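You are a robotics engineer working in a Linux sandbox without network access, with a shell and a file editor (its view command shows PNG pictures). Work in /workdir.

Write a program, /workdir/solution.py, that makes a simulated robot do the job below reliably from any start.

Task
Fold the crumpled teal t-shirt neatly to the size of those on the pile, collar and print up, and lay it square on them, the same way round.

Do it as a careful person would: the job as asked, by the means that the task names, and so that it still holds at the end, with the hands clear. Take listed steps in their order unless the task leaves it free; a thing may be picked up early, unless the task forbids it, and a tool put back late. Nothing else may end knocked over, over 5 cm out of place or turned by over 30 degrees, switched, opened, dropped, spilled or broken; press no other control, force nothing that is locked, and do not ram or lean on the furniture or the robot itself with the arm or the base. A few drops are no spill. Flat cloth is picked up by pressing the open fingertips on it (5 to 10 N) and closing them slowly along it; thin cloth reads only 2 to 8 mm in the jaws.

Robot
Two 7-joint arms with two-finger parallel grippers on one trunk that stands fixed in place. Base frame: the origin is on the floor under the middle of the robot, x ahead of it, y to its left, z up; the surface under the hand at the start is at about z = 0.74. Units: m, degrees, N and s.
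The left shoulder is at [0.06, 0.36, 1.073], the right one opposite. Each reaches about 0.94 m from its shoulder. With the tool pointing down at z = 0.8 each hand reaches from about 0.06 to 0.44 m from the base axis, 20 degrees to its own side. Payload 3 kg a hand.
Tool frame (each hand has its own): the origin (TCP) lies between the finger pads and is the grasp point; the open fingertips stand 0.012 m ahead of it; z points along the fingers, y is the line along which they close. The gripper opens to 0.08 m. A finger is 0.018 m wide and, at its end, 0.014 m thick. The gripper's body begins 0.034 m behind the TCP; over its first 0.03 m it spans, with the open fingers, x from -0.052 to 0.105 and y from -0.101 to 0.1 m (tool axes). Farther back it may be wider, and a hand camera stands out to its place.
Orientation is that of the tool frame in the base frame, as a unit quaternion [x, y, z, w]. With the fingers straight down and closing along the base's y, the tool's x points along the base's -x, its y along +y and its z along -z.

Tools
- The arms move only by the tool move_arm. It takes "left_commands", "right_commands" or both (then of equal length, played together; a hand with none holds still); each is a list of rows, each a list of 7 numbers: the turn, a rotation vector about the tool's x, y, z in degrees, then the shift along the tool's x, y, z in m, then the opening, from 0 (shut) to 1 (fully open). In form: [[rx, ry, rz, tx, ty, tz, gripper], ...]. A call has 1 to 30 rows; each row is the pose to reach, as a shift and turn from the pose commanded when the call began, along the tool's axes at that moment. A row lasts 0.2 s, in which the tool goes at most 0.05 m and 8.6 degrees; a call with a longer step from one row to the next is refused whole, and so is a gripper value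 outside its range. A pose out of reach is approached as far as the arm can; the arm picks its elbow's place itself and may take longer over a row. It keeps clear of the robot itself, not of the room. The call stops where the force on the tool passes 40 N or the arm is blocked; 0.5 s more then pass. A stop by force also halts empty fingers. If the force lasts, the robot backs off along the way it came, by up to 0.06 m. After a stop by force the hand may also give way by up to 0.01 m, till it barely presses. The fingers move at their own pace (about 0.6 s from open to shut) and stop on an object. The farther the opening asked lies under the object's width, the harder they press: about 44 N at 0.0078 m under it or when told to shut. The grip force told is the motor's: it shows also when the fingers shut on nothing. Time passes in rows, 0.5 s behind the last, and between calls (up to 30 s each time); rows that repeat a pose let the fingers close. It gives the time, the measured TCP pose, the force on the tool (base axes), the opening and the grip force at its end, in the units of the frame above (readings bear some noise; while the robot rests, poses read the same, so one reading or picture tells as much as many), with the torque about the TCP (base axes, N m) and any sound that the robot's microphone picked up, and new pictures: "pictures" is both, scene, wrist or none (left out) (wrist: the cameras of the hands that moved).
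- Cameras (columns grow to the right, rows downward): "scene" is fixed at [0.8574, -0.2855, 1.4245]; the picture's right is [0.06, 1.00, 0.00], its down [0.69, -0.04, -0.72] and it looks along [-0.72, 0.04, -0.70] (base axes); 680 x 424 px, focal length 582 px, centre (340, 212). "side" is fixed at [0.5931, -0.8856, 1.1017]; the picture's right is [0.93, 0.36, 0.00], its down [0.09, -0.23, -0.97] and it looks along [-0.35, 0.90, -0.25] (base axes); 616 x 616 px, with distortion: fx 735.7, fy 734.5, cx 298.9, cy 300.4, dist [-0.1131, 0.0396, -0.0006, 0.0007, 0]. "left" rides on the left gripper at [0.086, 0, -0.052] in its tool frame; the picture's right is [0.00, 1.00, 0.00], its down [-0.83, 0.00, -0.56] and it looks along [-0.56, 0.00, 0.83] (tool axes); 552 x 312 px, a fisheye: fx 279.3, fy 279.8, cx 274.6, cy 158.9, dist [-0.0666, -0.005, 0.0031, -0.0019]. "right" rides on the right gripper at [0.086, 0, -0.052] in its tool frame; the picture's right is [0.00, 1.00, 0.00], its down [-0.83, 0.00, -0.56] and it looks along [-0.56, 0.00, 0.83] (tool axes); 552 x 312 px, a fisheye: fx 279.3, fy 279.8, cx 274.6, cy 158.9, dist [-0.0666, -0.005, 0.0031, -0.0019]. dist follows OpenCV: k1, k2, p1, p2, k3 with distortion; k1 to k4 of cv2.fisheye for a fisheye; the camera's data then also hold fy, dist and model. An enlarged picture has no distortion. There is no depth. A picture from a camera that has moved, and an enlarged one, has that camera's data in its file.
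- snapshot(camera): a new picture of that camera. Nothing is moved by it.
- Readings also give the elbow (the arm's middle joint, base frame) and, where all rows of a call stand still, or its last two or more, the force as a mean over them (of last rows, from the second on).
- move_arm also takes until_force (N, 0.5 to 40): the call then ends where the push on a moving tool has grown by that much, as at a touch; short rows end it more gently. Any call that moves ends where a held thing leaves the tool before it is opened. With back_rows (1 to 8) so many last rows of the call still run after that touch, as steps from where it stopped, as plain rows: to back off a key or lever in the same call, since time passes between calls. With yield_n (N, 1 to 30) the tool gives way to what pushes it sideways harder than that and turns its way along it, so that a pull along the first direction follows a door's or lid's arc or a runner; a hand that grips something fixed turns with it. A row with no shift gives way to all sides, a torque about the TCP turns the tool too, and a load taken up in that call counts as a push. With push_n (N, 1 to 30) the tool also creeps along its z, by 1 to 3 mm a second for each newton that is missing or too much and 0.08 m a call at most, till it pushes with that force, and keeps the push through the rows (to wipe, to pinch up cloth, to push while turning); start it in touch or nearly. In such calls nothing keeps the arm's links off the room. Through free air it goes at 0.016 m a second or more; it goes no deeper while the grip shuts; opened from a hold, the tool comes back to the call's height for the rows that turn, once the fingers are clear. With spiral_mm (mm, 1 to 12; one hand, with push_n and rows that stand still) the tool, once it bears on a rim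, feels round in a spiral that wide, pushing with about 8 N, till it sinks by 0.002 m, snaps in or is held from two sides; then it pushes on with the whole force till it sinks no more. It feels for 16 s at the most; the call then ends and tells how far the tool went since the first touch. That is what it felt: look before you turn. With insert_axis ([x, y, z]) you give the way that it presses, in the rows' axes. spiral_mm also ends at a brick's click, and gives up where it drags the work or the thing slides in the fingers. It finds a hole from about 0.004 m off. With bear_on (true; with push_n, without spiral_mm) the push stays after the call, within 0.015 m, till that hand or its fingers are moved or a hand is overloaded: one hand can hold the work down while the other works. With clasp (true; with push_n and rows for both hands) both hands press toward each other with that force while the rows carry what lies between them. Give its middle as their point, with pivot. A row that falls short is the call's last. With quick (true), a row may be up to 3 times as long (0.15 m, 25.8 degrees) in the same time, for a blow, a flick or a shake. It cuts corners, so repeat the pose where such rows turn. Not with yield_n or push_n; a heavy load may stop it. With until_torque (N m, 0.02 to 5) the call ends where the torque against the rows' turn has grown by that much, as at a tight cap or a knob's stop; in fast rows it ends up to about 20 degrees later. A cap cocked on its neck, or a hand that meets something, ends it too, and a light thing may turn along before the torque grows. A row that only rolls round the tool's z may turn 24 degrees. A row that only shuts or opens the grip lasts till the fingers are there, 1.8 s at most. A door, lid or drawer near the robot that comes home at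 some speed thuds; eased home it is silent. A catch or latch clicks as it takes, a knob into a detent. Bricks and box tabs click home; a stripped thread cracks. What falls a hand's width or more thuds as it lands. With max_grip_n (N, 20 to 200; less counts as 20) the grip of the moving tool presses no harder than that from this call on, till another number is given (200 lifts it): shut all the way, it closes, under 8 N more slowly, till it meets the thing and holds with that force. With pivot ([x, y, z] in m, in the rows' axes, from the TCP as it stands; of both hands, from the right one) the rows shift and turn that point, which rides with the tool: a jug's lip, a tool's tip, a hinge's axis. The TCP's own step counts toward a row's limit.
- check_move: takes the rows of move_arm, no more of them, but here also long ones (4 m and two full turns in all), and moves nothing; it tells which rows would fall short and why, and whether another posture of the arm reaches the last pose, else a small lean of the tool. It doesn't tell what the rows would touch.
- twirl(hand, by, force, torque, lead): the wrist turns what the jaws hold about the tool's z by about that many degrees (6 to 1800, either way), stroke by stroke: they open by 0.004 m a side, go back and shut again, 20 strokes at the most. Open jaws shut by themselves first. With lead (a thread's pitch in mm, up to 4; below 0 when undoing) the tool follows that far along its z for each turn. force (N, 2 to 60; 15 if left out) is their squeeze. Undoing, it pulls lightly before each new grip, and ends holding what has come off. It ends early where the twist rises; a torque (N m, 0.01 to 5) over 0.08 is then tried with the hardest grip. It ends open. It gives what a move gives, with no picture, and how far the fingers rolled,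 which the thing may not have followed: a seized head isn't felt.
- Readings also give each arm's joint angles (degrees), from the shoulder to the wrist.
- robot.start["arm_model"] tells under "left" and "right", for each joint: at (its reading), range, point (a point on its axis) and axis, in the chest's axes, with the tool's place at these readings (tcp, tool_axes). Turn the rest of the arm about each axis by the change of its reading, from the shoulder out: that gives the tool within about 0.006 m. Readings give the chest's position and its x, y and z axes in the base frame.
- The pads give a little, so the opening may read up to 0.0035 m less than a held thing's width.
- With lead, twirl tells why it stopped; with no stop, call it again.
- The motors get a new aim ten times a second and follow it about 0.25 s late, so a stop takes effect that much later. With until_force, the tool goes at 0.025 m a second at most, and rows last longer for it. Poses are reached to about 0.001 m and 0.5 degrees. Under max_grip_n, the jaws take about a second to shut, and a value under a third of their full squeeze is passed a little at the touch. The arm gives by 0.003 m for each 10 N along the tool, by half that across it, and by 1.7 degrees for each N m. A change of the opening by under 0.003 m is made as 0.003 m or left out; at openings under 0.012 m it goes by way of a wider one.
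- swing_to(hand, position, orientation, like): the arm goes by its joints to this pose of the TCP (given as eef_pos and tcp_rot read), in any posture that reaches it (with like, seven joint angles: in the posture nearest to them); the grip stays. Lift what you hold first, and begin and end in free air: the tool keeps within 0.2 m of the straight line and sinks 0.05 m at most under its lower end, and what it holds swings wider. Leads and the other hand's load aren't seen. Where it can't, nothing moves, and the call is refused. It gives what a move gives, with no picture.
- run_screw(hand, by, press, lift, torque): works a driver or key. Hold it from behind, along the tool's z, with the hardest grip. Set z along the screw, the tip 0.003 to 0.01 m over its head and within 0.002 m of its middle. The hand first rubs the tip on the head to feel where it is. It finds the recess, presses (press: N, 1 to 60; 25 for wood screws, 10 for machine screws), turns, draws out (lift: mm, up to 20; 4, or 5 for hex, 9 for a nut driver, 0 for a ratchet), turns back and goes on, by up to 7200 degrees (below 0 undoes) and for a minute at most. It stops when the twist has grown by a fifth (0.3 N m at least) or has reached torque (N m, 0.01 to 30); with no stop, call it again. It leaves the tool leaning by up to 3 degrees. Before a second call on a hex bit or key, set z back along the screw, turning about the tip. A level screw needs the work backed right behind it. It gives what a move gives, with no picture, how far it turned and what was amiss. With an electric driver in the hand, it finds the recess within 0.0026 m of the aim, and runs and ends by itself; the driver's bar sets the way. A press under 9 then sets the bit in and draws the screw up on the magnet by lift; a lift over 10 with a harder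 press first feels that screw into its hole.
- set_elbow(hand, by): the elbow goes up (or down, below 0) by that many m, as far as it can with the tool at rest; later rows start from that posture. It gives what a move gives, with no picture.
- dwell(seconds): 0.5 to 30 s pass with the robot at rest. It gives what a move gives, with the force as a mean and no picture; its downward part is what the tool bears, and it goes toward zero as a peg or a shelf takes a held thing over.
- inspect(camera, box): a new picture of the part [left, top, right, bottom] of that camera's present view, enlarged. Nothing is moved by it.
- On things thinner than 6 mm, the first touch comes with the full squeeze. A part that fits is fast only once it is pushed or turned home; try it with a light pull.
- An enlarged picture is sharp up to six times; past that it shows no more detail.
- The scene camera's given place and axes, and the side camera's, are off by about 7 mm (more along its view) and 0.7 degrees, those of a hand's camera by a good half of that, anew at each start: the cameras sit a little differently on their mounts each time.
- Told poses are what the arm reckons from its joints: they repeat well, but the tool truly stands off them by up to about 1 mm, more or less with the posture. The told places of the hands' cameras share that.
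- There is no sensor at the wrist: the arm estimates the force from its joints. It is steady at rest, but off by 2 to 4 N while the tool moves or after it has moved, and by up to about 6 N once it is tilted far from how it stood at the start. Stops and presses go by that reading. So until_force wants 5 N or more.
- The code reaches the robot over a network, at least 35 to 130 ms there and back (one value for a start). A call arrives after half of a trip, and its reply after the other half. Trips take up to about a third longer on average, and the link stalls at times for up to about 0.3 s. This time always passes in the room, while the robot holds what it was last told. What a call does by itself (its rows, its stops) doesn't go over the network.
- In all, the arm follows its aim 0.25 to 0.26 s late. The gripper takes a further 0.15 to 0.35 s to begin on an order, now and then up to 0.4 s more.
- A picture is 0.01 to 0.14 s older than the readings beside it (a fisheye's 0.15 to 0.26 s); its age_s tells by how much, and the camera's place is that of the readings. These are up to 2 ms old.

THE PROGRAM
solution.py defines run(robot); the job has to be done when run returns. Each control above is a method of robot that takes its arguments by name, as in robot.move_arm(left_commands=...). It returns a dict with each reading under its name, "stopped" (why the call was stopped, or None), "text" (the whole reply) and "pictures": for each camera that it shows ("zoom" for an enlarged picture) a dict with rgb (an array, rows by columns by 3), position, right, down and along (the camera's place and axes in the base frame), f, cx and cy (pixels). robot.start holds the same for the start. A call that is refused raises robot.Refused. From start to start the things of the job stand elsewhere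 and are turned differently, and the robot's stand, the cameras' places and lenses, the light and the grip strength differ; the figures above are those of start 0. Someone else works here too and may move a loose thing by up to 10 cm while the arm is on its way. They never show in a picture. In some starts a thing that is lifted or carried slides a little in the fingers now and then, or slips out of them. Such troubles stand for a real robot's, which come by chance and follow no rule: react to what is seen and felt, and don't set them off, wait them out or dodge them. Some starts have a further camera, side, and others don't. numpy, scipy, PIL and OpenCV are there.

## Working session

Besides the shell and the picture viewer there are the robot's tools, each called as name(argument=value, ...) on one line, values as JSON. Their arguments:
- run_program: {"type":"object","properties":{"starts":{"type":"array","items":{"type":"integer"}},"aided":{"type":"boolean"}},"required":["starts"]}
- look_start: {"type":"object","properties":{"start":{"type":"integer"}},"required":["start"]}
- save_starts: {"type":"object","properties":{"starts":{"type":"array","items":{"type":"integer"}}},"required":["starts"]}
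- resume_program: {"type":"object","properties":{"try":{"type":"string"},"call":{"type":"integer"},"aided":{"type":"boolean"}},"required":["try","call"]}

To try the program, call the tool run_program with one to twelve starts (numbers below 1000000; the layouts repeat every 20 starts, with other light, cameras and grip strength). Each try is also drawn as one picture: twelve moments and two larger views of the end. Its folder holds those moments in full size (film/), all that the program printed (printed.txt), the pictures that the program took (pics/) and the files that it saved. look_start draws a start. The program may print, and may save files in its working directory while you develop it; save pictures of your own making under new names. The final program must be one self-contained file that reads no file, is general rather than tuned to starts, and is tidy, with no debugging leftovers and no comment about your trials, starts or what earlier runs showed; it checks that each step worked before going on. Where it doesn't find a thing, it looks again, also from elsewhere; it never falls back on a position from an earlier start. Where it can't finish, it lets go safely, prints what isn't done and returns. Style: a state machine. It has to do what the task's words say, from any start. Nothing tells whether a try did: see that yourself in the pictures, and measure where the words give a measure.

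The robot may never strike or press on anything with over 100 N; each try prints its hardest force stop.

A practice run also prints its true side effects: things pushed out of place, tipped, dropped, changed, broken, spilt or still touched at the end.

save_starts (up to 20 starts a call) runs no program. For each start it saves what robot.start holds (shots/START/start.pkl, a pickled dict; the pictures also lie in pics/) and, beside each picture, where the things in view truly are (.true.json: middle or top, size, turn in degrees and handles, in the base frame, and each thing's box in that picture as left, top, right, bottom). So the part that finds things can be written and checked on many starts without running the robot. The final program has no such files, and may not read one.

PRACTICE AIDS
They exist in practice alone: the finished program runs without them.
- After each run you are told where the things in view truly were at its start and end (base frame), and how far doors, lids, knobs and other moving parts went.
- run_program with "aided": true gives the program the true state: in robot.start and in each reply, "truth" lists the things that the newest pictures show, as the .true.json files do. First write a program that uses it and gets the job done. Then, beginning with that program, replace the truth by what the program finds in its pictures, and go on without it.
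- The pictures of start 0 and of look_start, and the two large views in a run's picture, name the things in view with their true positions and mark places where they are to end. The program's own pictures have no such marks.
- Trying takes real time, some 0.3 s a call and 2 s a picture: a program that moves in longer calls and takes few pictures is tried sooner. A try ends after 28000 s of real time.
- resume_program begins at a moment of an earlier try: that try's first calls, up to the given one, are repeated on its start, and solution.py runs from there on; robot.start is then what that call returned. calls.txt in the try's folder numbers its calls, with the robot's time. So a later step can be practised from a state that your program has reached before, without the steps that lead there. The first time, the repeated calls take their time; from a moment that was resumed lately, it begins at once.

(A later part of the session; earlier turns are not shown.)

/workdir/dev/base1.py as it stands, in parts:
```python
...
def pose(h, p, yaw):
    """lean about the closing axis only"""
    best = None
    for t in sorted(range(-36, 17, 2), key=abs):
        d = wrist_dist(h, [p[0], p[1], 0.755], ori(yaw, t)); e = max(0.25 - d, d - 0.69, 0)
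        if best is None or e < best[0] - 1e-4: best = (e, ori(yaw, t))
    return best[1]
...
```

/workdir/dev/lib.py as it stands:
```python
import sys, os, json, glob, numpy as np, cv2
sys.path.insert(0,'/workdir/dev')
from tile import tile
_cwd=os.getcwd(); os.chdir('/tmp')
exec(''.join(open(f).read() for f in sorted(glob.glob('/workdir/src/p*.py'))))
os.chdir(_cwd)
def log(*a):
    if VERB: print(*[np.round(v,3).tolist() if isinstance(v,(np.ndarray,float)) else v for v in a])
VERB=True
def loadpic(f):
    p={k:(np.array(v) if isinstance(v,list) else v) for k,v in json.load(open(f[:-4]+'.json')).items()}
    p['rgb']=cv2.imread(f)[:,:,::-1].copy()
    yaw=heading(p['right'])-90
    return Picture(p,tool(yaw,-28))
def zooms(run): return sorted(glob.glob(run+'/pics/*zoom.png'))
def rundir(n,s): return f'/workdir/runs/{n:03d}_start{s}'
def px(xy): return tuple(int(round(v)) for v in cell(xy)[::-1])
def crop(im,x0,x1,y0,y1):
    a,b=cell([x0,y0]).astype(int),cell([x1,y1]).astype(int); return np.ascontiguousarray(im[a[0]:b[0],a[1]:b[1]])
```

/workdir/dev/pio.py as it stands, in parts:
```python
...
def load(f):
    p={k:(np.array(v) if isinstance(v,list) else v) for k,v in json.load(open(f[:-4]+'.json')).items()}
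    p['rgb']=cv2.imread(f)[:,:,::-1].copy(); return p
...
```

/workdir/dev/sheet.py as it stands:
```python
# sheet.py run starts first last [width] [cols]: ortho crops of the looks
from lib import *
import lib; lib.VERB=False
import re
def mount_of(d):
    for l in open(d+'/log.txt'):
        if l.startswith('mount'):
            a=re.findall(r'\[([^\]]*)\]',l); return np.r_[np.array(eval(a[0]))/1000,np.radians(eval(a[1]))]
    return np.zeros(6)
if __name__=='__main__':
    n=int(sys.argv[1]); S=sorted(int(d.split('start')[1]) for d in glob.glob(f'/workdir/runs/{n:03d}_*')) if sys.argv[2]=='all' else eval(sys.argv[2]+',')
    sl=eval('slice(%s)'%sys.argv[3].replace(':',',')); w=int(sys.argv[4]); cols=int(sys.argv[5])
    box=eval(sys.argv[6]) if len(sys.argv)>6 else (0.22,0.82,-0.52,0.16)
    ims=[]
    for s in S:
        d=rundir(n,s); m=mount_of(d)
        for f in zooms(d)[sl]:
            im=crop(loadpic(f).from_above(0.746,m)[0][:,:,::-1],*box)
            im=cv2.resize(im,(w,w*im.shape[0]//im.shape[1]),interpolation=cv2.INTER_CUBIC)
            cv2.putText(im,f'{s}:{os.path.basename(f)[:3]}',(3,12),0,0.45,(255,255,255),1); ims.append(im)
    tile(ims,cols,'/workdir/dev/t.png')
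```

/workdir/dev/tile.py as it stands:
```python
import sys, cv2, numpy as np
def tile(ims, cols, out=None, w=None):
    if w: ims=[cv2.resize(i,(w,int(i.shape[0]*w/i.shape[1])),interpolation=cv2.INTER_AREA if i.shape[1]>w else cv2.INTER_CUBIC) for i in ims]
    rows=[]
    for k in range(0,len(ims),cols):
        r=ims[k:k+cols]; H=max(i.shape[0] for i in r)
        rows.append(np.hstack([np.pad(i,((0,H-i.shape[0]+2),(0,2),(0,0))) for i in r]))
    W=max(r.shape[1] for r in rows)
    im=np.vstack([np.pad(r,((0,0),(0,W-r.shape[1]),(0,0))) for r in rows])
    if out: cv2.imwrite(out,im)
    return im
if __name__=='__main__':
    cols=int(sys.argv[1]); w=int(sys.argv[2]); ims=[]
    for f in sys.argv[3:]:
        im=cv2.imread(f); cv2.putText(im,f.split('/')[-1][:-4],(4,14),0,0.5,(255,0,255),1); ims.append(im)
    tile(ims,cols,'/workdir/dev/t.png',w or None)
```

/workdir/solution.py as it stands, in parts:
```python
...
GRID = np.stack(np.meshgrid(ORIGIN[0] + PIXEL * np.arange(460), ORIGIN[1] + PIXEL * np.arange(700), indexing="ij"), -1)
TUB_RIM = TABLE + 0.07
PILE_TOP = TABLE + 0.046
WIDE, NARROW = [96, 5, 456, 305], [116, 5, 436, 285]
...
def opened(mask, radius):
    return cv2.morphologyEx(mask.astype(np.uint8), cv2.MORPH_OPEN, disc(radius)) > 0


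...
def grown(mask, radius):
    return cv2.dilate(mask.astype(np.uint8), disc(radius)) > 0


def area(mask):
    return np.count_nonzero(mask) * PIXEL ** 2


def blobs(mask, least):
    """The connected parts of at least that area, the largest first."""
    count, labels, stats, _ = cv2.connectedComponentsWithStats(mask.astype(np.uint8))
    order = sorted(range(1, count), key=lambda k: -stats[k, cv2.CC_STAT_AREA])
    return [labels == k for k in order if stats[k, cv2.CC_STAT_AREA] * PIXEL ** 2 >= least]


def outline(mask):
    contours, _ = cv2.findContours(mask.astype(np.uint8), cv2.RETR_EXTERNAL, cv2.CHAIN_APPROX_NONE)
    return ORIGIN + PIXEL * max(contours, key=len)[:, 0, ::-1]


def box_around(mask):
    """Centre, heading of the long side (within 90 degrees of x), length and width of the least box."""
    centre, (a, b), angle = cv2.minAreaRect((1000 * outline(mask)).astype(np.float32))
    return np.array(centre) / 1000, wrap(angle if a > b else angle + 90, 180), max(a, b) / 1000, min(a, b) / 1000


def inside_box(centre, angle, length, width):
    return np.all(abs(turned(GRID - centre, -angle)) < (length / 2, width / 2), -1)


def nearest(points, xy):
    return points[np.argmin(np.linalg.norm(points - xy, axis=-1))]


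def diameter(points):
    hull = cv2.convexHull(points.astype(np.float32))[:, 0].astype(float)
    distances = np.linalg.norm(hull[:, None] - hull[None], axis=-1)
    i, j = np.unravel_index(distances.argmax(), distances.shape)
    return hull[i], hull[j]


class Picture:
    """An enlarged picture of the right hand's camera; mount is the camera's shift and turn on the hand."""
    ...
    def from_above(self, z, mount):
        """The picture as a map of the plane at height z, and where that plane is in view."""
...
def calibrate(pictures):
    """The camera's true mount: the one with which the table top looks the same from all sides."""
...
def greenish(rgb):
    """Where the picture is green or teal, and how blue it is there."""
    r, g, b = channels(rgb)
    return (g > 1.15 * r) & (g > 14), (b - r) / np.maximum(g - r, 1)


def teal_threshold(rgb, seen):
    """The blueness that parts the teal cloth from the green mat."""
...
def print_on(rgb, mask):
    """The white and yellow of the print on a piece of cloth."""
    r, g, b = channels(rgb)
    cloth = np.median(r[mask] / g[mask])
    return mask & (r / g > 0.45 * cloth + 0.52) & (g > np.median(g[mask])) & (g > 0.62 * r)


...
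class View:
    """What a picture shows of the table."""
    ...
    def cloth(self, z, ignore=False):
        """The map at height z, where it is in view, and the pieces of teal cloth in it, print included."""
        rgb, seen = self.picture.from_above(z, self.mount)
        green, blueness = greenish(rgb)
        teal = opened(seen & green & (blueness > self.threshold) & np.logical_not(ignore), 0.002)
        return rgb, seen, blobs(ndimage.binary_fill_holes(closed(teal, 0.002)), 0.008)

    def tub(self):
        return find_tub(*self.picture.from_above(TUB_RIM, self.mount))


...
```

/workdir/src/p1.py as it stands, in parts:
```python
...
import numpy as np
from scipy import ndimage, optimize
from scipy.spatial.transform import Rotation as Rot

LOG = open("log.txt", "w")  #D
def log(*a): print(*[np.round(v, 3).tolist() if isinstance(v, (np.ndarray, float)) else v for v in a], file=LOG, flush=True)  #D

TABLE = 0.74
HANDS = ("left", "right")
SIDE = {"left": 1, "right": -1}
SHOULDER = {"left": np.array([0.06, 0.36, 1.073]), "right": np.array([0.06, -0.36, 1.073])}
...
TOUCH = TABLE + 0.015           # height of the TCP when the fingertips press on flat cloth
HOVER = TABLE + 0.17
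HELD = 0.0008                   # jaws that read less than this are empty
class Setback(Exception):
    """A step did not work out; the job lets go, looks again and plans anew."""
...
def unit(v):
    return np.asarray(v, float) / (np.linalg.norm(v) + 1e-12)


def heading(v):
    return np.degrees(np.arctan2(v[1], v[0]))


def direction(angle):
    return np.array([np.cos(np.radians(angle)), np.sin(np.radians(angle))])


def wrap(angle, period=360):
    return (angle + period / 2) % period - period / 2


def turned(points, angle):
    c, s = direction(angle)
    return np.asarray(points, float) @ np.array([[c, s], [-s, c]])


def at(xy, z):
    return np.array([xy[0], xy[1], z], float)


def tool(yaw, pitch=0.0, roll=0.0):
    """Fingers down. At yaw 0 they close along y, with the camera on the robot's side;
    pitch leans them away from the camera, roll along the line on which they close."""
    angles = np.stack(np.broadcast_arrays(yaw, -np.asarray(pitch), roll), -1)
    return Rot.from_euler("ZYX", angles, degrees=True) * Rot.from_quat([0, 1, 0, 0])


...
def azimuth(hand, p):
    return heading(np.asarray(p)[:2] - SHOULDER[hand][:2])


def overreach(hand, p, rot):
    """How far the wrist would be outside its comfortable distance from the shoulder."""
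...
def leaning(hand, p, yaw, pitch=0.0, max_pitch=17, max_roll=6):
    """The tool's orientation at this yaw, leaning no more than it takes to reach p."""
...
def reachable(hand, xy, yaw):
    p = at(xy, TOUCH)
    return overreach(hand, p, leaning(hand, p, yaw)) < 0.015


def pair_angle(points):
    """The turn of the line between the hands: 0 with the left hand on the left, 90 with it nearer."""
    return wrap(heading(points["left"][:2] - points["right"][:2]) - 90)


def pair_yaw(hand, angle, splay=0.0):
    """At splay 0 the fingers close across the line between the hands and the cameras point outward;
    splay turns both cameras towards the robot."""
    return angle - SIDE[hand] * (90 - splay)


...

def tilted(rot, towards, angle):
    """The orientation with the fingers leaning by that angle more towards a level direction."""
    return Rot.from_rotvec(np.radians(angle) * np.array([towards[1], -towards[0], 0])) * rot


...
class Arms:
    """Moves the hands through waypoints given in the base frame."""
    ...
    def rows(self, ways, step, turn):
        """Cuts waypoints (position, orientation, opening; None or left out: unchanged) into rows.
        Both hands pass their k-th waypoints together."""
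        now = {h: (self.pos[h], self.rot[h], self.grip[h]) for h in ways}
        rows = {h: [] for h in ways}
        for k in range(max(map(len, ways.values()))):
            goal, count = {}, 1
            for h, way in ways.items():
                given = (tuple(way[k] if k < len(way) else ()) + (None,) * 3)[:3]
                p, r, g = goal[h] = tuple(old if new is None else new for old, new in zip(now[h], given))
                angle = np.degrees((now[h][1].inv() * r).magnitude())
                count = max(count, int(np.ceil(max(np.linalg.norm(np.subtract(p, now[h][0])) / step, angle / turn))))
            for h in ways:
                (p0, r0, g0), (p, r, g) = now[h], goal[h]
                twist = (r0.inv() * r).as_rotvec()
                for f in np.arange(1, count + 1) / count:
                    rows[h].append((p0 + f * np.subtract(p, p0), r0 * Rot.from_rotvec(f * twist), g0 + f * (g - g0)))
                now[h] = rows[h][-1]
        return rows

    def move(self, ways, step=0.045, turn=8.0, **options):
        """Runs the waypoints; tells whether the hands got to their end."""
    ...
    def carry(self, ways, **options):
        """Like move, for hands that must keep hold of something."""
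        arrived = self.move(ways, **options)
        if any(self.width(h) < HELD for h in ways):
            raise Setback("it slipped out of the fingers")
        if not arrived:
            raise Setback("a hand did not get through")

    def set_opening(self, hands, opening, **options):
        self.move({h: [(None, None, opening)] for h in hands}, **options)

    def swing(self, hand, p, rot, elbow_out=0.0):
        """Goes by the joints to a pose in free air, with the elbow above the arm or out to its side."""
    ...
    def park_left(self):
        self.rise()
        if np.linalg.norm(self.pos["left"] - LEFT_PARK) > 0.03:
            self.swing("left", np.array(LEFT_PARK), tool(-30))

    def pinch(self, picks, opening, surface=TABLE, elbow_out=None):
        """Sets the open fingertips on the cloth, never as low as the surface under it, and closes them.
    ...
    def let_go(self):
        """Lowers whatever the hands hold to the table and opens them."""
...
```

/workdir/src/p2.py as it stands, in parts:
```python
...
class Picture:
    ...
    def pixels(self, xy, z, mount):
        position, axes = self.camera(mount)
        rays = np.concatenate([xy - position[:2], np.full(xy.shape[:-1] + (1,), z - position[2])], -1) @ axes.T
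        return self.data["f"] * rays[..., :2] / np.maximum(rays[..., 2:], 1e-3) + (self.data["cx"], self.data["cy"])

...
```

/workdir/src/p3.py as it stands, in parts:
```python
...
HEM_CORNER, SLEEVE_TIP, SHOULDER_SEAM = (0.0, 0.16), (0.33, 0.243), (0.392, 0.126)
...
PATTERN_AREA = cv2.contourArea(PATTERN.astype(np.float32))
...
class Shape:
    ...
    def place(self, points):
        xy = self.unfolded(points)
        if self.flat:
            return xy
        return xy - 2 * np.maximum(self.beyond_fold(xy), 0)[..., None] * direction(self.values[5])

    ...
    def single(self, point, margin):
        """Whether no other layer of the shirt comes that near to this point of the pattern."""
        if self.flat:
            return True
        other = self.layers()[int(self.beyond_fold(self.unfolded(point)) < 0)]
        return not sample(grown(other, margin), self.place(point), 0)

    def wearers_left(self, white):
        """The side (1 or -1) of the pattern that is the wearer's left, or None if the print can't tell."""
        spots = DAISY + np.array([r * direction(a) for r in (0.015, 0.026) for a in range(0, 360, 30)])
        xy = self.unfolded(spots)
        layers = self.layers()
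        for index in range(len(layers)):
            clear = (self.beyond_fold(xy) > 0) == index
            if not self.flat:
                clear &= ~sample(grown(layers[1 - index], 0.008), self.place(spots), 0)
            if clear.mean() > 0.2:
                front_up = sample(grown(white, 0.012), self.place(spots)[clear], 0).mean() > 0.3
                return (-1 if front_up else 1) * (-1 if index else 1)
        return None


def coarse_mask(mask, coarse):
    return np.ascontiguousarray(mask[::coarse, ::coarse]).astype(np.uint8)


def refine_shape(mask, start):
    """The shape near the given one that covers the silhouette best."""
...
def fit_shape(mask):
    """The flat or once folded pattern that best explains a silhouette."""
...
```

```bash
cd /workdir; cp -r src dev/src_024; cat > src/p9.py <<'E'

# ---------------------------------------------------------------- the job

CENTRE_Y = -0.185               # the shirt is spread along this line
FAR_X = 0.765                   # the left hand reaches no farther on that line
WORK = np.array([0.50, CENTRE_Y])
LOW = TOUCH + 0.008
STREAK_END = np.array([0.62, -0.42])
DRAG = 0.08                     # the first fold draws the shirt this far towards the left arm
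TOW_ARM = 0.135                 # a towed packet turns about a point this far behind the hand


def tip(mask, point, inset=0.016):
    """A place to pinch near the point of a tip, and the heading of that tip."""
    out = unit(point - GRID[mask & (np.linalg.norm(GRID - point, axis=-1) < 0.05)].mean(0))
    return point - inset * out, heading(out)


def mirrored(point, side):
    return np.multiply(point, (1, side))


def tow_track(hand, start, goal, end):
    """Places and headings of a hand that tows a packet like a trailer, from one heading to another."""
    pivot, track = hand - TOW_ARM * direction(start), []
    angle = wrap(start - 20) + 20
    while angle > -80:
        pivot, angle = pivot + 0.005 * direction(angle - 3), angle - 6
        track.append((pivot, angle))
    straight = goal - (TOW_ARM + 0.13) * direction(end)
    chord = np.linalg.norm(straight - pivot)
    curve = CubicHermiteSpline([0, 1], [pivot, straight], [chord * direction(angle), chord * direction(end)])
    track += [(curve(t), heading(curve(t, 1))) for t in np.linspace(0, 1, 25)[1:]]
    track += [(straight + s * direction(end), end) for s in np.linspace(0, 0.13, 9)[1:]]
    return np.array([p + TOW_ARM * direction(a) for p, a in track]), [a for _, a in track]


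class Job:
    def __init__(self, robot):
        self.arms = Arms(robot)
        self.mount = np.zeros(6)
        self.threshold = 0.6
        self.tub_home = self.tub_path = None
        self.pile = self.packet = self.shape = None
        self.hem_x = self.plan = self.last_step = None
        self.rounds = 0
        self.half_width = 0.09

    # -------- looking

    def picture(self, xy, z, yaw=None, box=WIDE):
        arms = self.arms
        arms.park_left()
        rot = tool(azimuth("right", xy) + 165 if yaw is None else yaw, -28)
        arms.swing("right", at(xy, z) - rot.apply([0.086, 0, -0.052]), rot)
        arms.call("dwell", seconds=0.5)
        return Picture(arms.call("inspect", camera="right", box=box)["pictures"]["zoom"], arms.rot["right"])

    def view(self, xy, z, yaw=None, box=WIDE):
        return View(self.picture(xy, z, yaw, box), self.mount, self.threshold)

    def see_shirt(self, z=TABLE + 0.006, y=CENTRE_Y):
        """The map and the mask of the shirt, looked for from several places if need be."""
        for xy, box in (((0.48, y), NARROW), ((0.45, -0.30), WIDE), ((0.42, -0.05), WIDE)):
            ignore = inside_box(self.pile.centre, self.pile.angle, 0.29, 0.25)
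            rgb, seen, pieces = self.view(xy, 1.37, 180, box).cloth(z, ignore)
            if pieces and (box is WIDE or area(grown(pieces[0], 0.004) & ~seen) < 0.0001):
                return rgb, pieces[0]
        raise Setback("the shirt is not in sight")

    def see_pile(self, z):
        rgb, _, pieces = self.view(self.pile.centre, 1.28, box=NARROW).cloth(z)
        if not pieces:
            raise Setback("the pile is not in sight")
        return Packet(rgb, min(pieces, key=lambda p: np.linalg.norm(GRID[p].mean(0) - self.pile.centre)))

    # -------- states

    def survey(self):
        pictures = [self.picture((0.55, -0.40), 1.38)]
        self.threshold = teal_threshold(*pictures[0].from_above(TABLE, self.mount))
        pictures.append(self.picture((0.50, -0.45), 1.24, 0))
        pictures.append(self.picture((0.56, -0.08), 1.30))
        self.mount = calibrate(pictures)
        rgb, seen = pictures[1].from_above(TABLE, self.mount)
        mat = blobs(opened(greenish(rgb)[0] & seen, 0.01), 0.05)
        self.hem_x = max(0.315, np.percentile(GRID[mat[0]][:, 0], 1) - 0.024) if mat else 0.345
        log("hem_x", self.hem_x)  #D
        rgb, _, pieces = View(pictures[0], self.mount, self.threshold).cloth(PILE_TOP)
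        self.pile = min((Packet(rgb, p) for p in pieces), key=lambda packet: packet.centre[1])
        self.tub_home = View(pictures[2], self.mount, self.threshold).tub()
        return self.park_tub

    def park_tub(self):
        self.tub_home = centre, angle, length, width = self.view(self.tub_home[0] - (0.03, 0), 1.25).tub()
        log("tub", *self.tub_home)  #D
        wall = centre + turned([0, -width / 2 + 0.004], angle)
        self.grasp_tub(wall, angle)
        x = max(0.775, self.pile.centre[0] + 0.21)
        self.tub_path = [(wall, angle), ((0.765, min(wall[1] - 0.03, -0.16)), -20), ((0.785, -0.30), -60),
                         ((x, -0.45), -85), ((x, -0.62), -90)]
        self.slide_tub(self.tub_path[1:])
        return self.assess

    def grasp_tub(self, xy, angle):
        arms = self.arms
        arms.swing("right", at(xy, HOVER), leaning("right", at(xy, TUB_RIM - 0.017), angle))
        arms.move({"right": [(at(xy, TUB_RIM + 0.03), None, 0.8)]})
        if not arms.move({"right": [(at(xy, TUB_RIM - 0.017),)]}, until_force=8):
            raise Setback("the fingers did not get over the tub's wall")
        arms.set_opening(["right"], 0.0, max_grip_n=40)
        if arms.width("right") < HELD:
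            raise Setback("the fingers missed the tub's wall")

    def slide_tub(self, path):
        arms = self.arms
        arms.carry({"right": [(at(xy, TUB_RIM - 0.016), tool(angle)) for xy, angle in path]}, step=0.03, turn=6)
        arms.set_opening(["right"], 0.6, max_grip_n=200)

    def on_table(self, xy):
        return xy[0] > self.hem_x - 0.02 and xy[1] < 0.075

    def assess(self):
        """Chooses the next step that brings the shirt nearer to lying flat with its back up."""
        self.rounds += 1
        if self.rounds > ROUNDS: return None  #D
        rgb, mask = self.see_shirt()
        edge = outline(mask)
        log("assess", area(mask) / PATTERN_AREA)  #D
        if area(mask) > 0.55 * PATTERN_AREA:
            shape = fit_shape(mask)
            front_up = area(print_on(rgb, mask)) > 0.0008
            log("shape", shape.values, shape.match, front_up)  #D
            if shape.flat and not front_up and self.ready_to_fold(shape, edge):
                self.shape, self.plan = shape, edge
                return self.fold_left
            if shape.match > 0.885 and self.plan_lay(shape, edge, front_up):
                return self.lay
        a, b = diameter(edge)
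        log("ends", a, b, np.linalg.norm(a - b))  #D
        if np.linalg.norm(a - b) > 0.44 and self.last_step == "streak":
            a, b = (a, b) if a[1] > b[1] else (b, a)
            points = {"left": a + 0.016 * unit(b - a), "right": b + 0.016 * unit(a - b)}
            if self.can_pinch(points):
                self.plan = ("tips", points, np.linalg.norm(points["left"] - points["right"]) + 0.01,
                             [(0.36, 1.15), (0.35, 1.05), (0.69, LOW)])
                return self.lay
        edge = edge[[self.can_streak(p) for p in edge]]
        if not len(edge):
            raise Setback("the shirt is out of reach")
        away_from = STREAK_END if self.last_step == "streak" else GRID[mask].mean(0)
        self.plan = tip(mask, edge[np.argmax(np.linalg.norm(edge - away_from, axis=1))])
        return self.streak

    def ready_to_fold(self, shape, edge):
        tips = [shape.corner(edge, mirrored(SLEEVE_TIP, s), (0.2, s), 0)[0] for s in (1, -1)]
        log("ready", shape.place((0, 0)), np.linalg.norm(tips[0] - tips[1]))  #D
        return (self.last_step == "hem" and abs(wrap(shape.angle, 180)) < 10 and shape.match > 0.92
                and abs(shape.centre[1] - CENTRE_Y) < 0.04)

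    def can_streak(self, xy):
        return self.on_table(xy) and 0.27 < np.linalg.norm(xy - SHOULDER["right"][:2]) < 0.79

    def can_pinch(self, points):
        angle = pair_angle(points)
        return abs(angle) < 75 and all(
            self.on_table(points[h]) and reachable(h, points[h], pair_yaw(h, angle)) for h in HANDS)

    def hem_path(self, shape, front_up):
        """Where the hands take the hem, as x and z. The sleeves come to lie spread only on a lay that turns the
        shirt over, so it is first brushed along the table the other way unless its print is up already."""
        away = [(0.36, 1.22), (0.31, 1.17), (FAR_X - 0.035, 0.795), (FAR_X, LOW)]
        towards = [(0.72, 1.22), (0.79, 1.17), (self.hem_x + 0.05, 0.795), (self.hem_x + 0.015, LOW)]
        spread = shape.flat and abs(wrap(shape.angle, 180)) < 45
        if spread and front_up:
            return away if abs(shape.angle) < 90 else towards
        if spread and abs(shape.angle) > 90:
            return towards[:2] + [(0.52, 0.93)] + away
        return [away[0], (0.34, 1.17), (0.60, 0.93)] + towards

    def plan_lay(self, shape, edge, front_up):
        """Finds a pair of corners that lie free and within reach."""
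        kinds = [("hem", HEM_CORNER), ("shoulders", SHOULDER_SEAM)]
        for kind, corner in kinds:
            sides = {side: mirrored(corner, side) for side in (1, -1)}
            if not all(shape.single(point, 0.02) for point in sides.values()):
                continue
            if kind == "hem":
                places = [shape.corner(edge, point, (-1, s), 0)[0] + shape.place(point + (0.006, -0.014 * s))
                          - shape.place(point) for s, point in sides.items()]
                span, path = 2 * HEM_CORNER[1] - 0.028, self.hem_path(shape, front_up)
            else:
                places = [nearest(edge, shape.place(point)) + shape.place(point - (0.008, 0.004 * s))
                          - shape.place(point) for s, point in sides.items()]
                span, path = 2 * SHOULDER_SEAM[1] - 0.008, [(0.34, 1.18), (0.32, 1.12), (0.715, 0.79), (0.74, LOW)]
            points = dict(zip(HANDS, sorted(places, key=lambda p: -p[1])))
            if self.can_pinch(points):
                apart = np.linalg.norm(places[0] - places[1])
                self.plan = kind, points, np.clip(apart, span - 0.02, span + 0.015) + 0.004, path
                return True
        return False

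    def streak(self):
        """Lets the shirt hang from one tip and draws it out along the table."""
        arms = self.arms
        xy, out = self.plan
        log("streak", xy, out)  #D
        yaw = azimuth("right", xy) + 45 + wrap(out - azimuth("right", xy) - 45, 180)
        arms.pinch({"right": (xy, leaning("right", at(xy, TOUCH), yaw))}, 0.6)
        arms.carry({"right": [(at(xy, TABLE + 0.12),), (at((xy + (0.36, 0.07)) / 2, 1.10), tool(90)),
                              (np.array([0.36, 0.07, 1.29]), tool(118))]})
        arms.carry({"right": [(at(STREAK_END, TOUCH + 0.012),)]})
        arms.set_opening(["right"], 0.6)
        self.last_step = "streak"
        return self.assess

    def lay(self):
        """Lets the shirt hang from both hands and draws it over the table as they come down."""
        arms = self.arms
        kind, points, span, path = self.plan
        log("lay", kind + str(len(path)) + "AT"[int(path[-1][0] < 0.5)], points["left"], points["right"], span)  #D
        self.last_step = kind
        angle = pair_angle(points)
        middle, apart = (points["left"] + points["right"]) / 2, np.linalg.norm(points["left"] - points["right"])
        arms.pinch({h: (points[h], leaning(h, at(points[h], TOUCH), pair_yaw(h, angle))) for h in HANDS},
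                   0.5 if kind == "shoulders" else 0.55)
        start = np.array([*middle, TABLE + 0.1, angle, min(apart, span)])
        hang = np.array([path[0][0], CENTRE_Y, path[0][1], 0, span])
        arms.carry(pair_ways([(pose[:2], *pose[2:]) for pose in np.linspace(start, hang, 4)]))
        for first, last in zip(path, path[1:]):
            if first[1] > 1.2:
                arms.call("dwell", seconds=0.5)
            arms.carry(pair_ways([((last[0], CENTRE_Y), last[1], 0, span)]))
        arms.set_opening(HANDS, 0.35)
        ahead = np.sign(path[-1][0] - WORK[0])
        arms.move({h: [(arms.pos[h] + (0.022 * ahead, 0, 0.002),), (arms.pos[h] + (0.03 * ahead, 0, 0.05),)]
                   for h in HANDS})
        return self.assess

    def fold_side(self, shape, edge, side, line, drag, over):
        """Turns the left (1) or right (-1) side over a line that far from the middle, by its sleeve and hem."""
        arms = self.arms
        axis = wrap(shape.angle, 180)
        out = side * direction(axis + 90)
        s = side if abs(shape.angle) < 90 else -side
        corners = [shape.corner(edge, mirrored(SLEEVE_TIP, s), (0.2, s), 0.016)[0],
                   shape.corner(edge, mirrored(HEM_CORNER, s), (-1, s), 0.02)[0] + 0.008 * out]
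        points = dict(zip(HANDS, sorted(corners, key=lambda p: p[0])))
        log("fold", side, points["left"], points["right"], line)  #D
        yaws = {"left": axis, "right": axis + 180}
        arms.pinch({h: (points[h], leaning(h, at(points[h], TOUCH), yaws[h])) for h in HANDS}, 0.5,
                   elbow_out={"right": 45})
        ways, comb = {h: [] for h in HANDS}, {}
        for h, xy in points.items():
            radius = (xy - shape.centre) @ out - line - (0.012 if drag else 0.018)
            xy = xy + drag * out
            for f in np.linspace(0, 1, 13):
                p = at(xy - out * radius * (1 - np.cos(np.pi * f)),
                       TOUCH + 0.004 + f * over + 0.75 * radius * np.sin(np.pi * f))
                ways[h].append((p, tilted(leaning(h, p, yaws[h]), out, 15 * f)))
            comb[h] = [(p + at(-0.02 * out, 0.004),), (p + at(-0.035 * out, 0.05),)]
        arms.carry(ways, step=0.03)
        arms.set_opening(HANDS, 0.35)
        arms.move(comb)

    def fold_left(self):
        self.fold_side(self.shape, self.plan, 1, self.half_width, DRAG, 0.009)
        return self.fold_right

    def fold_right(self):
        rgb, mask = self.see_shirt(y=CENTRE_Y + DRAG)
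        left = wrap(self.shape.angle, 180) + 90
        shape = refine_shape(mask, [*self.shape.centre + DRAG * direction(left), *self.shape.values[2:],
                                    left, self.half_width])
        log("shape", shape.values, shape.match)  #D
        self.fold_side(shape, outline(mask), -1, self.half_width, 0.0, 0.016)
        return self.fold_half

    def fold_half(self):
        arms = self.arms
        rgb, mask = self.see_shirt(TABLE + 0.01, CENTRE_Y + DRAG)
        centre, axis, length, width = box_around(mask)
        log("strip", centre, axis, length, width)  #D
        end = 1 if abs(self.shape.angle) < 90 else -1
        along = end * direction(axis)
        local = turned(outline(mask) - centre, -axis)
        picks = {}
        for h in HANDS:
            across = SIDE[h] * (width / 2 - 0.018)
            shoulder = (end * local[abs(local[:, 1] - across) < 0.004, 0]).max() - 0.002
            xy = centre + turned([end * shoulder, across], axis)
            picks[h] = xy, leaning(h, at(xy, TOUCH), pair_yaw(h, axis), 14)
        log("half", picks["left"][0], picks["right"][0], float(overreach("left", at(picks["left"][0], TOUCH), picks["left"][1])))  #D
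        arms.pinch(picks, 0.55)

        def way(*steps):
            return {h: [(at(xy + shift * along, z), tilted(tool(pair_yaw(h, axis), 14), along, tilt))
                        for shift, z, tilt in steps] for h, (xy, _) in picks.items()}

        arms.carry(way((-0.01, 0.85, 8), (-0.03, 0.94, 8)))
        arms.carry(way((-0.12, 0.92, 10), (-0.21, 0.86, 20), (-0.29, 0.81, 25), (-0.328, 0.785, 25)), step=0.03)
        arms.set_opening(HANDS, 0.35)
        arms.move(way((-0.355, 0.79, 25), (-0.38, 0.86, 10)))
        return self.transfer

    def transfer(self):
        """Tows the folded shirt by the middle of one side across the table and up onto the pile."""
        arms = self.arms
        pile = self.pile = self.see_pile(PILE_TOP)
        packet = self.packet = Packet(*self.see_shirt(TABLE + 0.018, CENTRE_Y + DRAG))
        log("pile", pile); log("packet", packet)  #D
        lead = -90 if abs(pile.angle) < 90 else 90
        start, end = packet.angle + lead, wrap(pile.angle + lead)
        xy = packet.centre + (packet.width / 2 - 0.012) * direction(start)
        log("tow", xy, start, end)  #D
        arms.pinch({"right": (xy, tool(start + 90, 0, 6))}, 0.7)
        places, headings = tow_track(xy, start, pile.centre + (packet.width / 2 - 0.004) * direction(end), end)
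        gone = np.cumsum(np.linalg.norm(np.diff(places, axis=0, prepend=[xy]), axis=1))
        heights = np.interp(gone[-1] - gone, (0, 0.045, 0.125, 0.225, 0.31, 0.41, 0.5),
                            (0.822, 0.845, 0.87, 0.865, 0.82, 0.79, 0.778))
        rolls = np.interp(gone, (0, 0.2), (6, 20))
        arms.carry({"right": [(at(p, z), tool(a + 90, 0, roll))
                              for p, z, a, roll in zip(places, heights, headings, rolls)]}, step=0.03)
        arms.set_opening(["right"], 0.6)
        return self.check_pile

    def check_pile(self):
        log("placed", self.see_pile(PILE_TOP + 0.02))  #D
        return self.return_tub

    def return_tub(self):
        wall, angle = self.tub_path[-1]
        centre, seen_angle, length, width = self.view(wall + np.array([0.0, 0.02]), 1.22).tub()
        angle += wrap(seen_angle - angle, 180)
        self.grasp_tub(centre + turned([0, -width / 2 + 0.004], angle), angle)
        self.slide_tub(self.tub_path[-2::-1])
        log("tub back", *self.view(self.tub_home[0] - (0.03, 0), 1.25).tub())  #D
        return None

    def run(self):
        state = self.survey
        state = resume(self) or state  #D
        while state:
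            log("==", state.__name__); remember(self, state)  #D
            if STOP(self, state.__name__): break  #D
            try:
                state = state()
            except Setback as setback:
                log("SETBACK", str(setback))  #D
                self.arms.let_go()
                self.last_step = None
                state = self.assess


def run(robot):
    try:  #D
        Job(robot).run()
    except Exception:  #D
        log(traceback.format_exc()); print("CRASH", traceback.format_exc()[-200:])  #D
E
python3 - <<'E'
import re
p=open('/workdir/src/p1.py').read()
p=p.replace("from scipy import ndimage, optimize\n","from scipy import ndimage, optimize\nfrom scipy.interpolate import CubicHermiteSpline\n")
a=p.index("def pair_yaw"); b=p.index("def tilted")
p=p[:a]+'''def pair_yaw(hand, angle):
    """The yaw at which the fingers close across the line between the hands, with the cameras outward."""
    return angle - SIDE[hand] * 90


def pair_ways(poses):
    """Waypoints of both hands for poses (middle, height, pair angle, span) of the line between them."""
    ways = {h: [] for h in HANDS}
    for middle, z, angle, span in poses:
        for h in HANDS:
            p = at(np.add(middle, turned([0, SIDE[h] * span / 2], angle)), z)
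            lean = np.interp(z - TABLE, (0.02, 0.15), (14, 40))
            ways[h].append((p, leaning(h, p, pair_yaw(h, angle), 0, max(17, lean), lean)))
    return ways


'''+p[b:]
open('/workdir/src/p1.py','w').write(p)
p=open('/workdir/src/p3.py').read()
a=p.index("\n    def wearers_left"); b=p.index("\n\ndef coarse_mask")
p=p[:a]+p[b:]
p+='''

class Packet:
    """A folded shirt seen from above: the middle and size of its outline and the heading of its collar,
    which lies opposite the print."""

    def __init__(self, rgb, mask):
        self.centre, angle, a, b = box_around(mask)
        white = print_on(rgb, mask)
        self.print_up = area(white) > 0.0008
        self.print_at = GRID[white].mean(0) if self.print_up else self.centre
        opposite = heading(self.centre - self.print_at) if self.print_up else angle
        quarters = round(wrap(opposite - angle) / 90)
        self.angle = wrap(angle + 90 * quarters)
        self.length, self.width = (b, a) if quarters % 2 else (a, b)
        self.fill = area(mask) / (a * b)

    def __repr__(self): return f"c{self.centre.round(3).tolist()} a{self.angle:.1f} {self.length:.3f}x{self.width:.3f} fill{self.fill:.2f} print{turned(self.print_at-self.centre,-self.angle).round(3).tolist()}"  #D
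'''
open('/workdir/src/p3.py','w').write(p)
E
cat > src/p8.py <<'E'
import base64  #D
def _plain(v): return ("obj", type(v).__name__, v.__dict__) if type(v).__name__ in ("Shape", "Packet") else v  #D
def remember(job, state): pickle.dump((job.arms.n, state.__name__, {k: _plain(v) for k, v in job.__dict__.items() if k != "arms"}), open("states.pkl", "ab"))  #D
def resume(job):  #D
    key = f"{job.arms.reading['time_s']:.1f}"  #D
    if key not in RESUME: return None  #D
    job.arms.n, name, values = pickle.loads(base64.b64decode(RESUME[key]))  #D
    for k, v in values.items():  #D
        if isinstance(v, tuple) and len(v) == 3 and isinstance(v[0], str) and v[0] == "obj":  #D
            o = object.__new__(globals()[v[1]]); o.__dict__.update(v[2]); v = o  #D
        setattr(job, k, v)  #D
    job.rounds = 0  #D
    log("mount", job.mount[:3] * 1000, np.degrees(job.mount[3:]))  #D
    return getattr(job, name)  #D
RESUME = {}; ROUNDS = 12; STOP = lambda job, name: False  #D
E
cat > dev/mk.py <<'E'
# mk.py [run:start:call ...] [-- python lines]: builds solution.py with resume states
from lib import *
import re, base64, pickle
from sheet import mount_of
args=sys.argv[1:]; extra=[]
if '--' in args: extra=args[args.index('--')+1:]; args=args[:args.index('--')]
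R={}
for a in args:
    run,s,call=map(int,a.split(':')[:3]); d=rundir(run,s); L=open(d+'/log.txt').read()
    t=re.search(r'\[%d\] (\w+) \S+ t=([\d.]+)'%call,L)
    if os.path.exists(d+'/states.pkl'):
        f=open(d+'/states.pkl','rb'); st=[]
        while True:
            try: st.append(pickle.load(f))
            except EOFError: break
        _,name,vals=[x for x in st if x[0]<=call][-1]
    else:
        m=mount_of(d); P=loadpic(zooms(d)[0]); thr=teal_threshold(*P.from_above(TABLE,np.zeros(6)))
        rgb,_,pieces=View(P,m,thr).cloth(PILE_TOP); pile=min((Packet(rgb,p) for p in pieces),key=lambda p:p.centre[1])
        g=re.search(r'^tub (\[.*?\]) (\S+) (\S+) (\S+)',L,re.M); c=np.array(eval(g[1])); an,le,wi=map(float,g.groups()[1:])
        wall=c+turned([0,-wi/2+0.004],an); x=max(0.775,pile.centre[0]+0.21)
        vals=dict(mount=m,threshold=thr,pile=('obj','Packet',pile.__dict__),hem_x=float(re.search(r'hem_x (\S+)',L)[1]),tub_home=(c,an,le,wi),
          tub_path=[(wall,an),((0.765,min(wall[1]-0.03,-0.16)),-20),((0.785,-0.30),-60),((x,-0.45),-85),((x,-0.62),-90)]); name='assess'
    if len(a.split(':'))>3: name=a.split(':')[3]
    key=f'{float(t[2]):.1f}'; assert key not in R,key
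    R[key]=base64.b64encode(pickle.dumps((call,name,vals),protocol=4)).decode(); print(a,t[1],key,name)
src=''.join(open(f).read() for f in sorted(glob.glob('/workdir/src/p*.py')))
open('/workdir/solution.py','w').write(src+f'RESUME = {R!r}  #D\n'+''.join(l+'  #D\n' for l in extra))
E
cd dev; python3 mk.py 24:0:70 24:18:70 24:6:70 24:13:70 -- 'ROUNDS=2'
```

```text
24:0:70 dwell 138.0 assess
24:18:70 dwell 133.2 assess
24:6:70 dwell 141.9 assess
24:13:70 dwell 139.6 assess
```

resume_program(try="runs/024_start0", call=70, aided=true)

```text
start 0: the program ran to its end; ended at 259 s after 68 calls; force stops 0; side effects: child tee is still touched; picture: runs/025_start0/film.png
truly, at the start (base frame, m): teal t-shirt middle [0.447, -0.359, 0.772], its own corners (two of the hem, then the upper outer ends) [[0.526, -0.354, 0.741], [0.454, -0.363, 0.741], [0.398, -0.261, 0.741], [0.502, -0.436, 0.741]], the middle of its top edge [0.363, -0.337, 0.745], 20% lying open; washing tub middle [0.595, -0.02, 0.775], turned 17.0 degrees
truly, at the end (base frame, m): teal t-shirt middle [0.529, -0.102, 0.747], its own corners (two of the hem, then the upper outer ends) [[0.319, -0.135, 0.759], [0.314, -0.089, 0.759], [0.626, -0.132, 0.759], [0.637, -0.058, 0.764]], the middle of its top edge [0.711, -0.088, 0.742], 49% lying open
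```

resume_program(try="runs/024_start18", call=70, aided=true)

```text
start 18: the program ran to its end; ended at 194 s after 33 calls; force stops 0; side effects: none; picture: runs/026_start18/film.png
truly, at the start (base frame, m): teal t-shirt middle [0.453, -0.341, 0.772], its own corners (two of the hem, then the upper outer ends) [[0.374, -0.345, 0.741], [0.446, -0.336, 0.741], [0.503, -0.439, 0.741], [0.398, -0.264, 0.741]], the middle of its top edge [0.537, -0.363, 0.745], 20% lying open; washing tub middle [0.634, -0.004, 0.775], turned 10.0 degrees; folded t-shirt middle [0.461, -0.748, 0.777], turned -93.0 degrees; folded t-shirt middle [0.471, -0.748, 0.756], turned -95.0 degrees; pile board middle [0.466, -0.744, 0.743], turned -94.0 degrees
truly, at the end (base frame, m): teal t-shirt middle [0.585, -0.106, 0.745], its own corners (two of the hem, then the upper outer ends) [[0.797, -0.033, 0.748], [0.805, -0.242, 0.756], [0.473, -0.335, 0.75], [0.508, -0.051, 0.75]], the middle of its top edge [0.387, -0.09, 0.743], 83% lying open
```

```bash
cd /workdir; cat > dev/lg.sh <<'E'
#!/bin/bash
# lg.sh run [regex]: log without plain calls
for d in /workdir/runs/$(printf %03d $1)_*; do echo "## $(basename $d)"; grep -vE '^truth|^mount|^== (assess|lay)|^assess' $d/log.txt | awk '/^   \[/{ if ($0 ~ /stopped|refus/) print; last=$1; next} {print last, $0}' | grep -E "${2:-.}" | cut -c1-200; done
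E
chmod +x dev/lg.sh; dev/lg.sh 25; dev/lg.sh 26; tail -22 runs/025_start0/log.txt | cut -c1-170; tail -8 runs/026_start18/log.txt | cut -c1-170
cat > dev/all.py <<'E'
# all.py runs(comma) w cols [box] [z] [slice]: all looks of these runs
from lib import *
import lib; lib.VERB=False
from sheet import mount_of
w=int(sys.argv[2]); cols=int(sys.argv[3]); box=eval(sys.argv[4]) if len(sys.argv)>4 and sys.argv[4] else (0.25,0.84,-0.46,0.12)
z=float(sys.argv[5]) if len(sys.argv)>5 else 0.746; sl=eval('slice(%s)'%sys.argv[6].replace(':',',')) if len(sys.argv)>6 else slice(None)
ims=[]
for n in sys.argv[1].split(','):
  for d in sorted(glob.glob(f'/workdir/runs/{int(n):03d}_*'),key=lambda d:int(d.split('start')[1])):
    m=mount_of(d); s=d.split('start')[1]
    for f in zooms(d)[sl]:
        P=loadpic(f); q=(box[3]-box[2])/w; b=box; zz=z
        if P.data['position'][1]<-0.55:
            c=P.data['position']; h=(box[1]-box[0])/2; k=(box[3]-box[2])/2; b=(c[0]-h,c[0]+h,c[1]-k,c[1]+k); zz=0.795
        g=np.stack(np.meshgrid(b[0]+q*np.arange(int((box[1]-box[0])/q)),b[2]+q*np.arange(w),indexing='ij'),-1)
        uv=P.pixels(g,zz,m).astype(np.float32); im=cv2.remap(P.data['rgb'][:,:,::-1],uv[...,0],uv[...,1],cv2.INTER_CUBIC).copy()
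        cv2.putText(im,f'{n}/{s}:{os.path.basename(f)[:3]}',(3,12),0,0.42,(255,255,255),1); ims.append(im)
tile(ims,cols,'/workdir/dev/t.png')
E
cd dev; python3 all.py 25,26 330 4
```

```text
## 025_start0
[73] shape [0.539, -0.189, -1.71, 0.984, 0.984] 0.928 False
[73] ready [0.323, -0.182] 0.384
[73] lay hem7T [0.329, -0.042] [0.322, -0.324] 0.286
[97] shape [0.525, -0.173, 1.402, 0.968, 0.998] 0.966 False
[97] ready [0.312, -0.178] 0.48
[97] == fold_left
[97] fold 1 [0.325, -0.035] [0.621, 0.056] 0.09
[108] == fold_right
[113] shape [0.518, -0.087, 0.306, 0.989, 1.003, 90.904, 0.087] 0.976
[113] fold -1 [0.316, -0.238] [0.633, -0.312] 0.09
[124] == fold_half
[129] strip [0.507, -0.1] 1.292 0.436 0.18
[129] half [0.71, -0.023] [0.712, -0.167] 0.0
[137] SETBACK the fingers closed on nothing
## 026_start18
[73] shape [0.533, -0.188, -0.364, 0.986, 0.997] 0.929 True
[73] lay hem4A [0.329, -0.043] [0.318, -0.324] 0.285
[93] shape [0.581, -0.18, 177.509, 0.991, 0.977] 0.966 False
[93] ready [0.798, -0.19] 0.448
[93] == fold_left
[93] fold 1 [0.486, 0.045] [0.78, -0.038] 0.09
[102]    off left [0.48, -0.112, 0.768] [56.5, 24.7, -14.3, 120.4, -0.3, 41.0, 41.3]
[102]    off right [0.779, -0.055, 0.768] [9.5, 62.7, 21.8, 68.5, -17.7, 39.7, -146.8]
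[102] SETBACK a hand did not get through
   [123] move_arm 6s t=235.5  l:[0.317, -0.154, 0.775] F[0, -3, 1] w28.1 r:[0.631, -0.077, 0.774] F[0, -2, -1] w28.1
   [124] move_arm 4s t=236.7  l:[0.316, -0.118, 0.824] F[2, -3, 0] w28.1 r:[0.63, -0.042, 0.824] F[0, -1, 0] w28.1
== fold_half
   [125] move_arm 1s t=237.7  l:[0.316, -0.119, 0.91] F[1, -2, 0] w28.1 r:[0.631, -0.042, 0.909] F[0, -1, -2] w28.1
   [126] swing_to 2s t=240.6  l:[0.32, 0.42, 1.12] F[4, -4, 2] w28.1
   [127] swing_to 2s t=243.4  r:[0.428, -0.105, 1.284] F[-1, -1, 2] w28.1
   [128] dwell 1s t=244.5 
   [129] inspect 1s t=244.5 
truth [[0.301, -0.134, 0.76], [0.295, -0.084, 0.761], [0.617, -0.129, 0.759], [0.631, -0.056, 0.764]] [0.716, -0.087, 0.742] 0.52 0.767
strip [0.507, -0.1] 1.292 0.436 0.18
half [0.71, -0.023] [0.712, -0.167] 0.0
   [130] swing_to 2s t=247.2  r:[0.712, -0.167, 0.909] F[0, 0, 0] w28.1
   [131] swing_to 2s t=250.8  l:[0.71, -0.024, 0.91] F[2, -2, 0] w28.1
   [132] move_arm 1s t=252.3  l:[0.71, -0.023, 0.786] F[0, -2, 0] w44.0 r:[0.713, -0.167, 0.786] F[-1, 0, 0] w43.7
   [133] move_arm 3s t=253.5  l:[0.709, -0.022, 0.766] F[0, -2, 2] w44.0 r:[0.713, -0.166, 0.766] F[0, -1, 0] w43.7
   [134] move_arm 3s t=254.3  l:[0.71, -0.023, 0.76] F[2, -2, 3] w44.0 r:[0.713, -0.166, 0.761] F[0, 1, -1] w43.7
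   [135] move_arm 4s t=255.1  l:[0.71, -0.023, 0.759] F[1, -2, 3] w44.0 r:[0.713, -0.166, 0.759] F[0, 1, 1] w43.7
   [136] move_arm 4s t=255.8  l:[0.71, -0.023, 0.758] F[2, -1, 5] w44.0 r:[0.713, -0.166, 0.758] F[0, 1, 4] w43.7
   [137] move_arm 8s t=257.4  l:[0.709, -0.023, 0.758] F[1, -3, 5] w1.9 r:[0.713, -0.166, 0.758] F[-1, 0, 4] w0.0
SETBACK the fingers closed on nothing
   [138] move_arm 8s t=259.3  l:[0.709, -0.022, 0.759] F[0, -4, 0] w56.2 r:[0.713, -0.166, 0.758] F[1, -1, 2] w55.9
== assess
   [100] move_arm 2s t=186.8  l:[0.487, 0.044, 0.755] F[2, -1, 3] w40.1 r:[0.78, -0.038, 0.757] F[0, -1, 6] w40.1
   [101] move_arm 5s t=188.4  l:[0.487, 0.043, 0.755] F[3, -2, 4] w3.1 r:[0.78, -0.038, 0.757] F[0, -2, 6] w3.1
   [102] move_arm 14s t=192.1  l:[0.484, -0.01, 0.851] F[2, 1, -1] w3.1 r:[0.78, -0.02, 0.799] F[0, 0, -1] w2.7
   off left [0.48, -0.112, 0.768] [56.5, 24.7, -14.3, 120.4, -0.3, 41.0, 41.3]
   off right [0.779, -0.055, 0.768] [9.5, 62.7, 21.8, 68.5, -17.7, 39.7, -146.8]
SETBACK a hand did not get through
   [103] move_arm 4s t=193.5  l:[0.484, -0.01, 0.851] F[2, 1, 0] w56.4 r:[0.78, -0.02, 0.799] F[0, -1, 0] w56.4
== assess
```

View /workdir/dev/t.png

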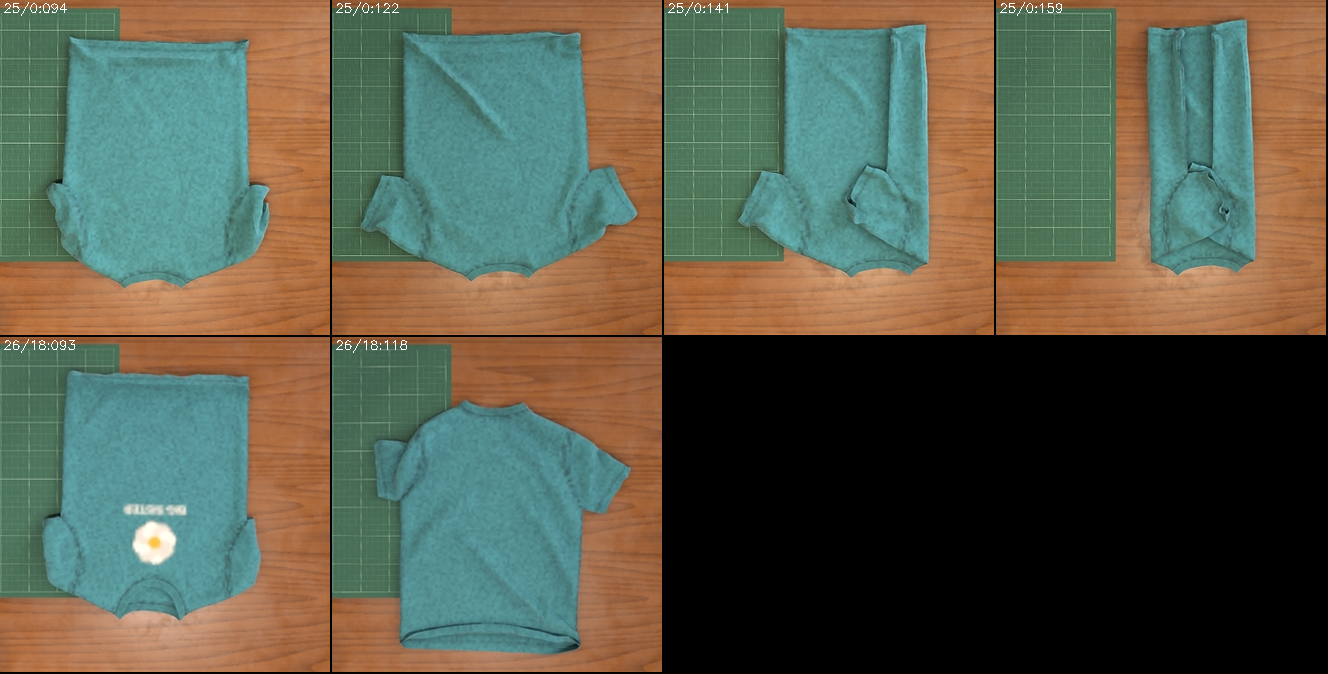

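```bash
cd /workdir; python3 - <<'E'
import pickle
s=pickle.load(open('shots/0/start.pkl','rb'))
m=s['arm_model']['right']
for k,v in (m.items() if isinstance(m,dict) else enumerate(m)): print(k,v)
E
sed -n '/^def run/,$p' runs/018_start0/solution.py | cut -c1-200; sed -n 100,104p runs/026_start18/calls.txt; grep -n "ori" runs/018_start0/solution.py | head -3
```

```text
at [-13.2, -30.39, -0.7, 147.06, -0.35, 63.35, -13.54]
range [[-164.0, 164.0], [-99.0, 99.0], [-164.0, 164.0], [6.0, 174.0], [-164.0, 164.0], [-33.0, 179.0], [-209.0, 119.0]]
point [[0.06, -0.36, 0.0], [0.06, -0.36, 0.0], [-0.0956, -0.3235, 0.2726], [-0.0266, -0.3407, 0.3143], [0.3427, -0.4309, 0.2157], [0.3427, -0.4309, 0.2157], [0.4282, -0.4516, 0.1086]]
axis [[0.0, 0.0, 1.0], [0.2284, 0.9736, 0.0], [-0.4925, 0.1156, 0.8626], [0.2387, 0.9711, 0.0062], [0.8684, -0.2106, -0.4489], [0.236, 0.9718, 0.0007], [-0.0002, 0.0008, -1.0]]
slides [False, False, False, False, False, False, False]
tcp [0.4282, -0.4515, 0.0086]
tool_axes [[-1.0, 0.0019, 0.0002], [0.0019, 1.0, 0.0008], [-0.0002, 0.0008, -1.0]]
def run(robot):
    R = Rig(robot)
    a, b = np.array([0.726, -0.112]), np.array([0.728, -0.25])
    oa, ob = ry(-5) * ori(-90, 17), ori(90, 12)
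    log(wrist_dist("left", [*a, 0.755], oa))
    swing2(R, "left", [a[0], a[1] + 0.02, 0.90], oa, 0)
    swing2(R, "right", [b[0], b[1] - 0.04, 0.92], ob, 0)
    if not pinch(R, {"left": (a, oa), "right": (b, ob)}, op=0.55, pics="wrist"): return
    def both(*w, **k): return R.go(left=[([x, a[1], z], ry(t) * ori(-90, 14)) for x, z, t in w], right=[([x, b[1], z], ry(t) * ob) for x, z, t in w], **k)
    both((0.73, 0.85, -5), (0.71, 0.94, -5), pictures="both")
    R.snap("side")
    both((0.62, 0.92, -10), (0.53, 0.86, -20), step=0.03)
    R.snap("side")
    both((0.46, 0.81, -25), (0.435, 0.785, -25), step=0.03, pictures="both")
    R.snap("side")
    release(R, HANDS, 0.35)
    both((0.405, 0.79, -25), (0.38, 0.86, -10))
    R.fast(left=[([0.42, 0.15, 1.0], ori(-45))])
    R.swing("right", [0.50, -0.2, 1.15], ori(0, -28))
    R.call("inspect", camera="right", box=[156, 10, 396, 250])
    R.snap("side")
100 186.8 s move_arm
101 188.4 s move_arm
102 192.1 s move_arm
103 193.5 s move_arm
12:def ori(yaw=0.0, pitch=0.0, roll=0.0):
27:        r = Rot.from_rotvec(ax * np.radians(t)) * ori(yaw)
111:        r = self.call("swing_to", hand=h, position=list(map(float, p)), orientation=rot.as_quat().tolist(), like=list(map(float, like)))
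```

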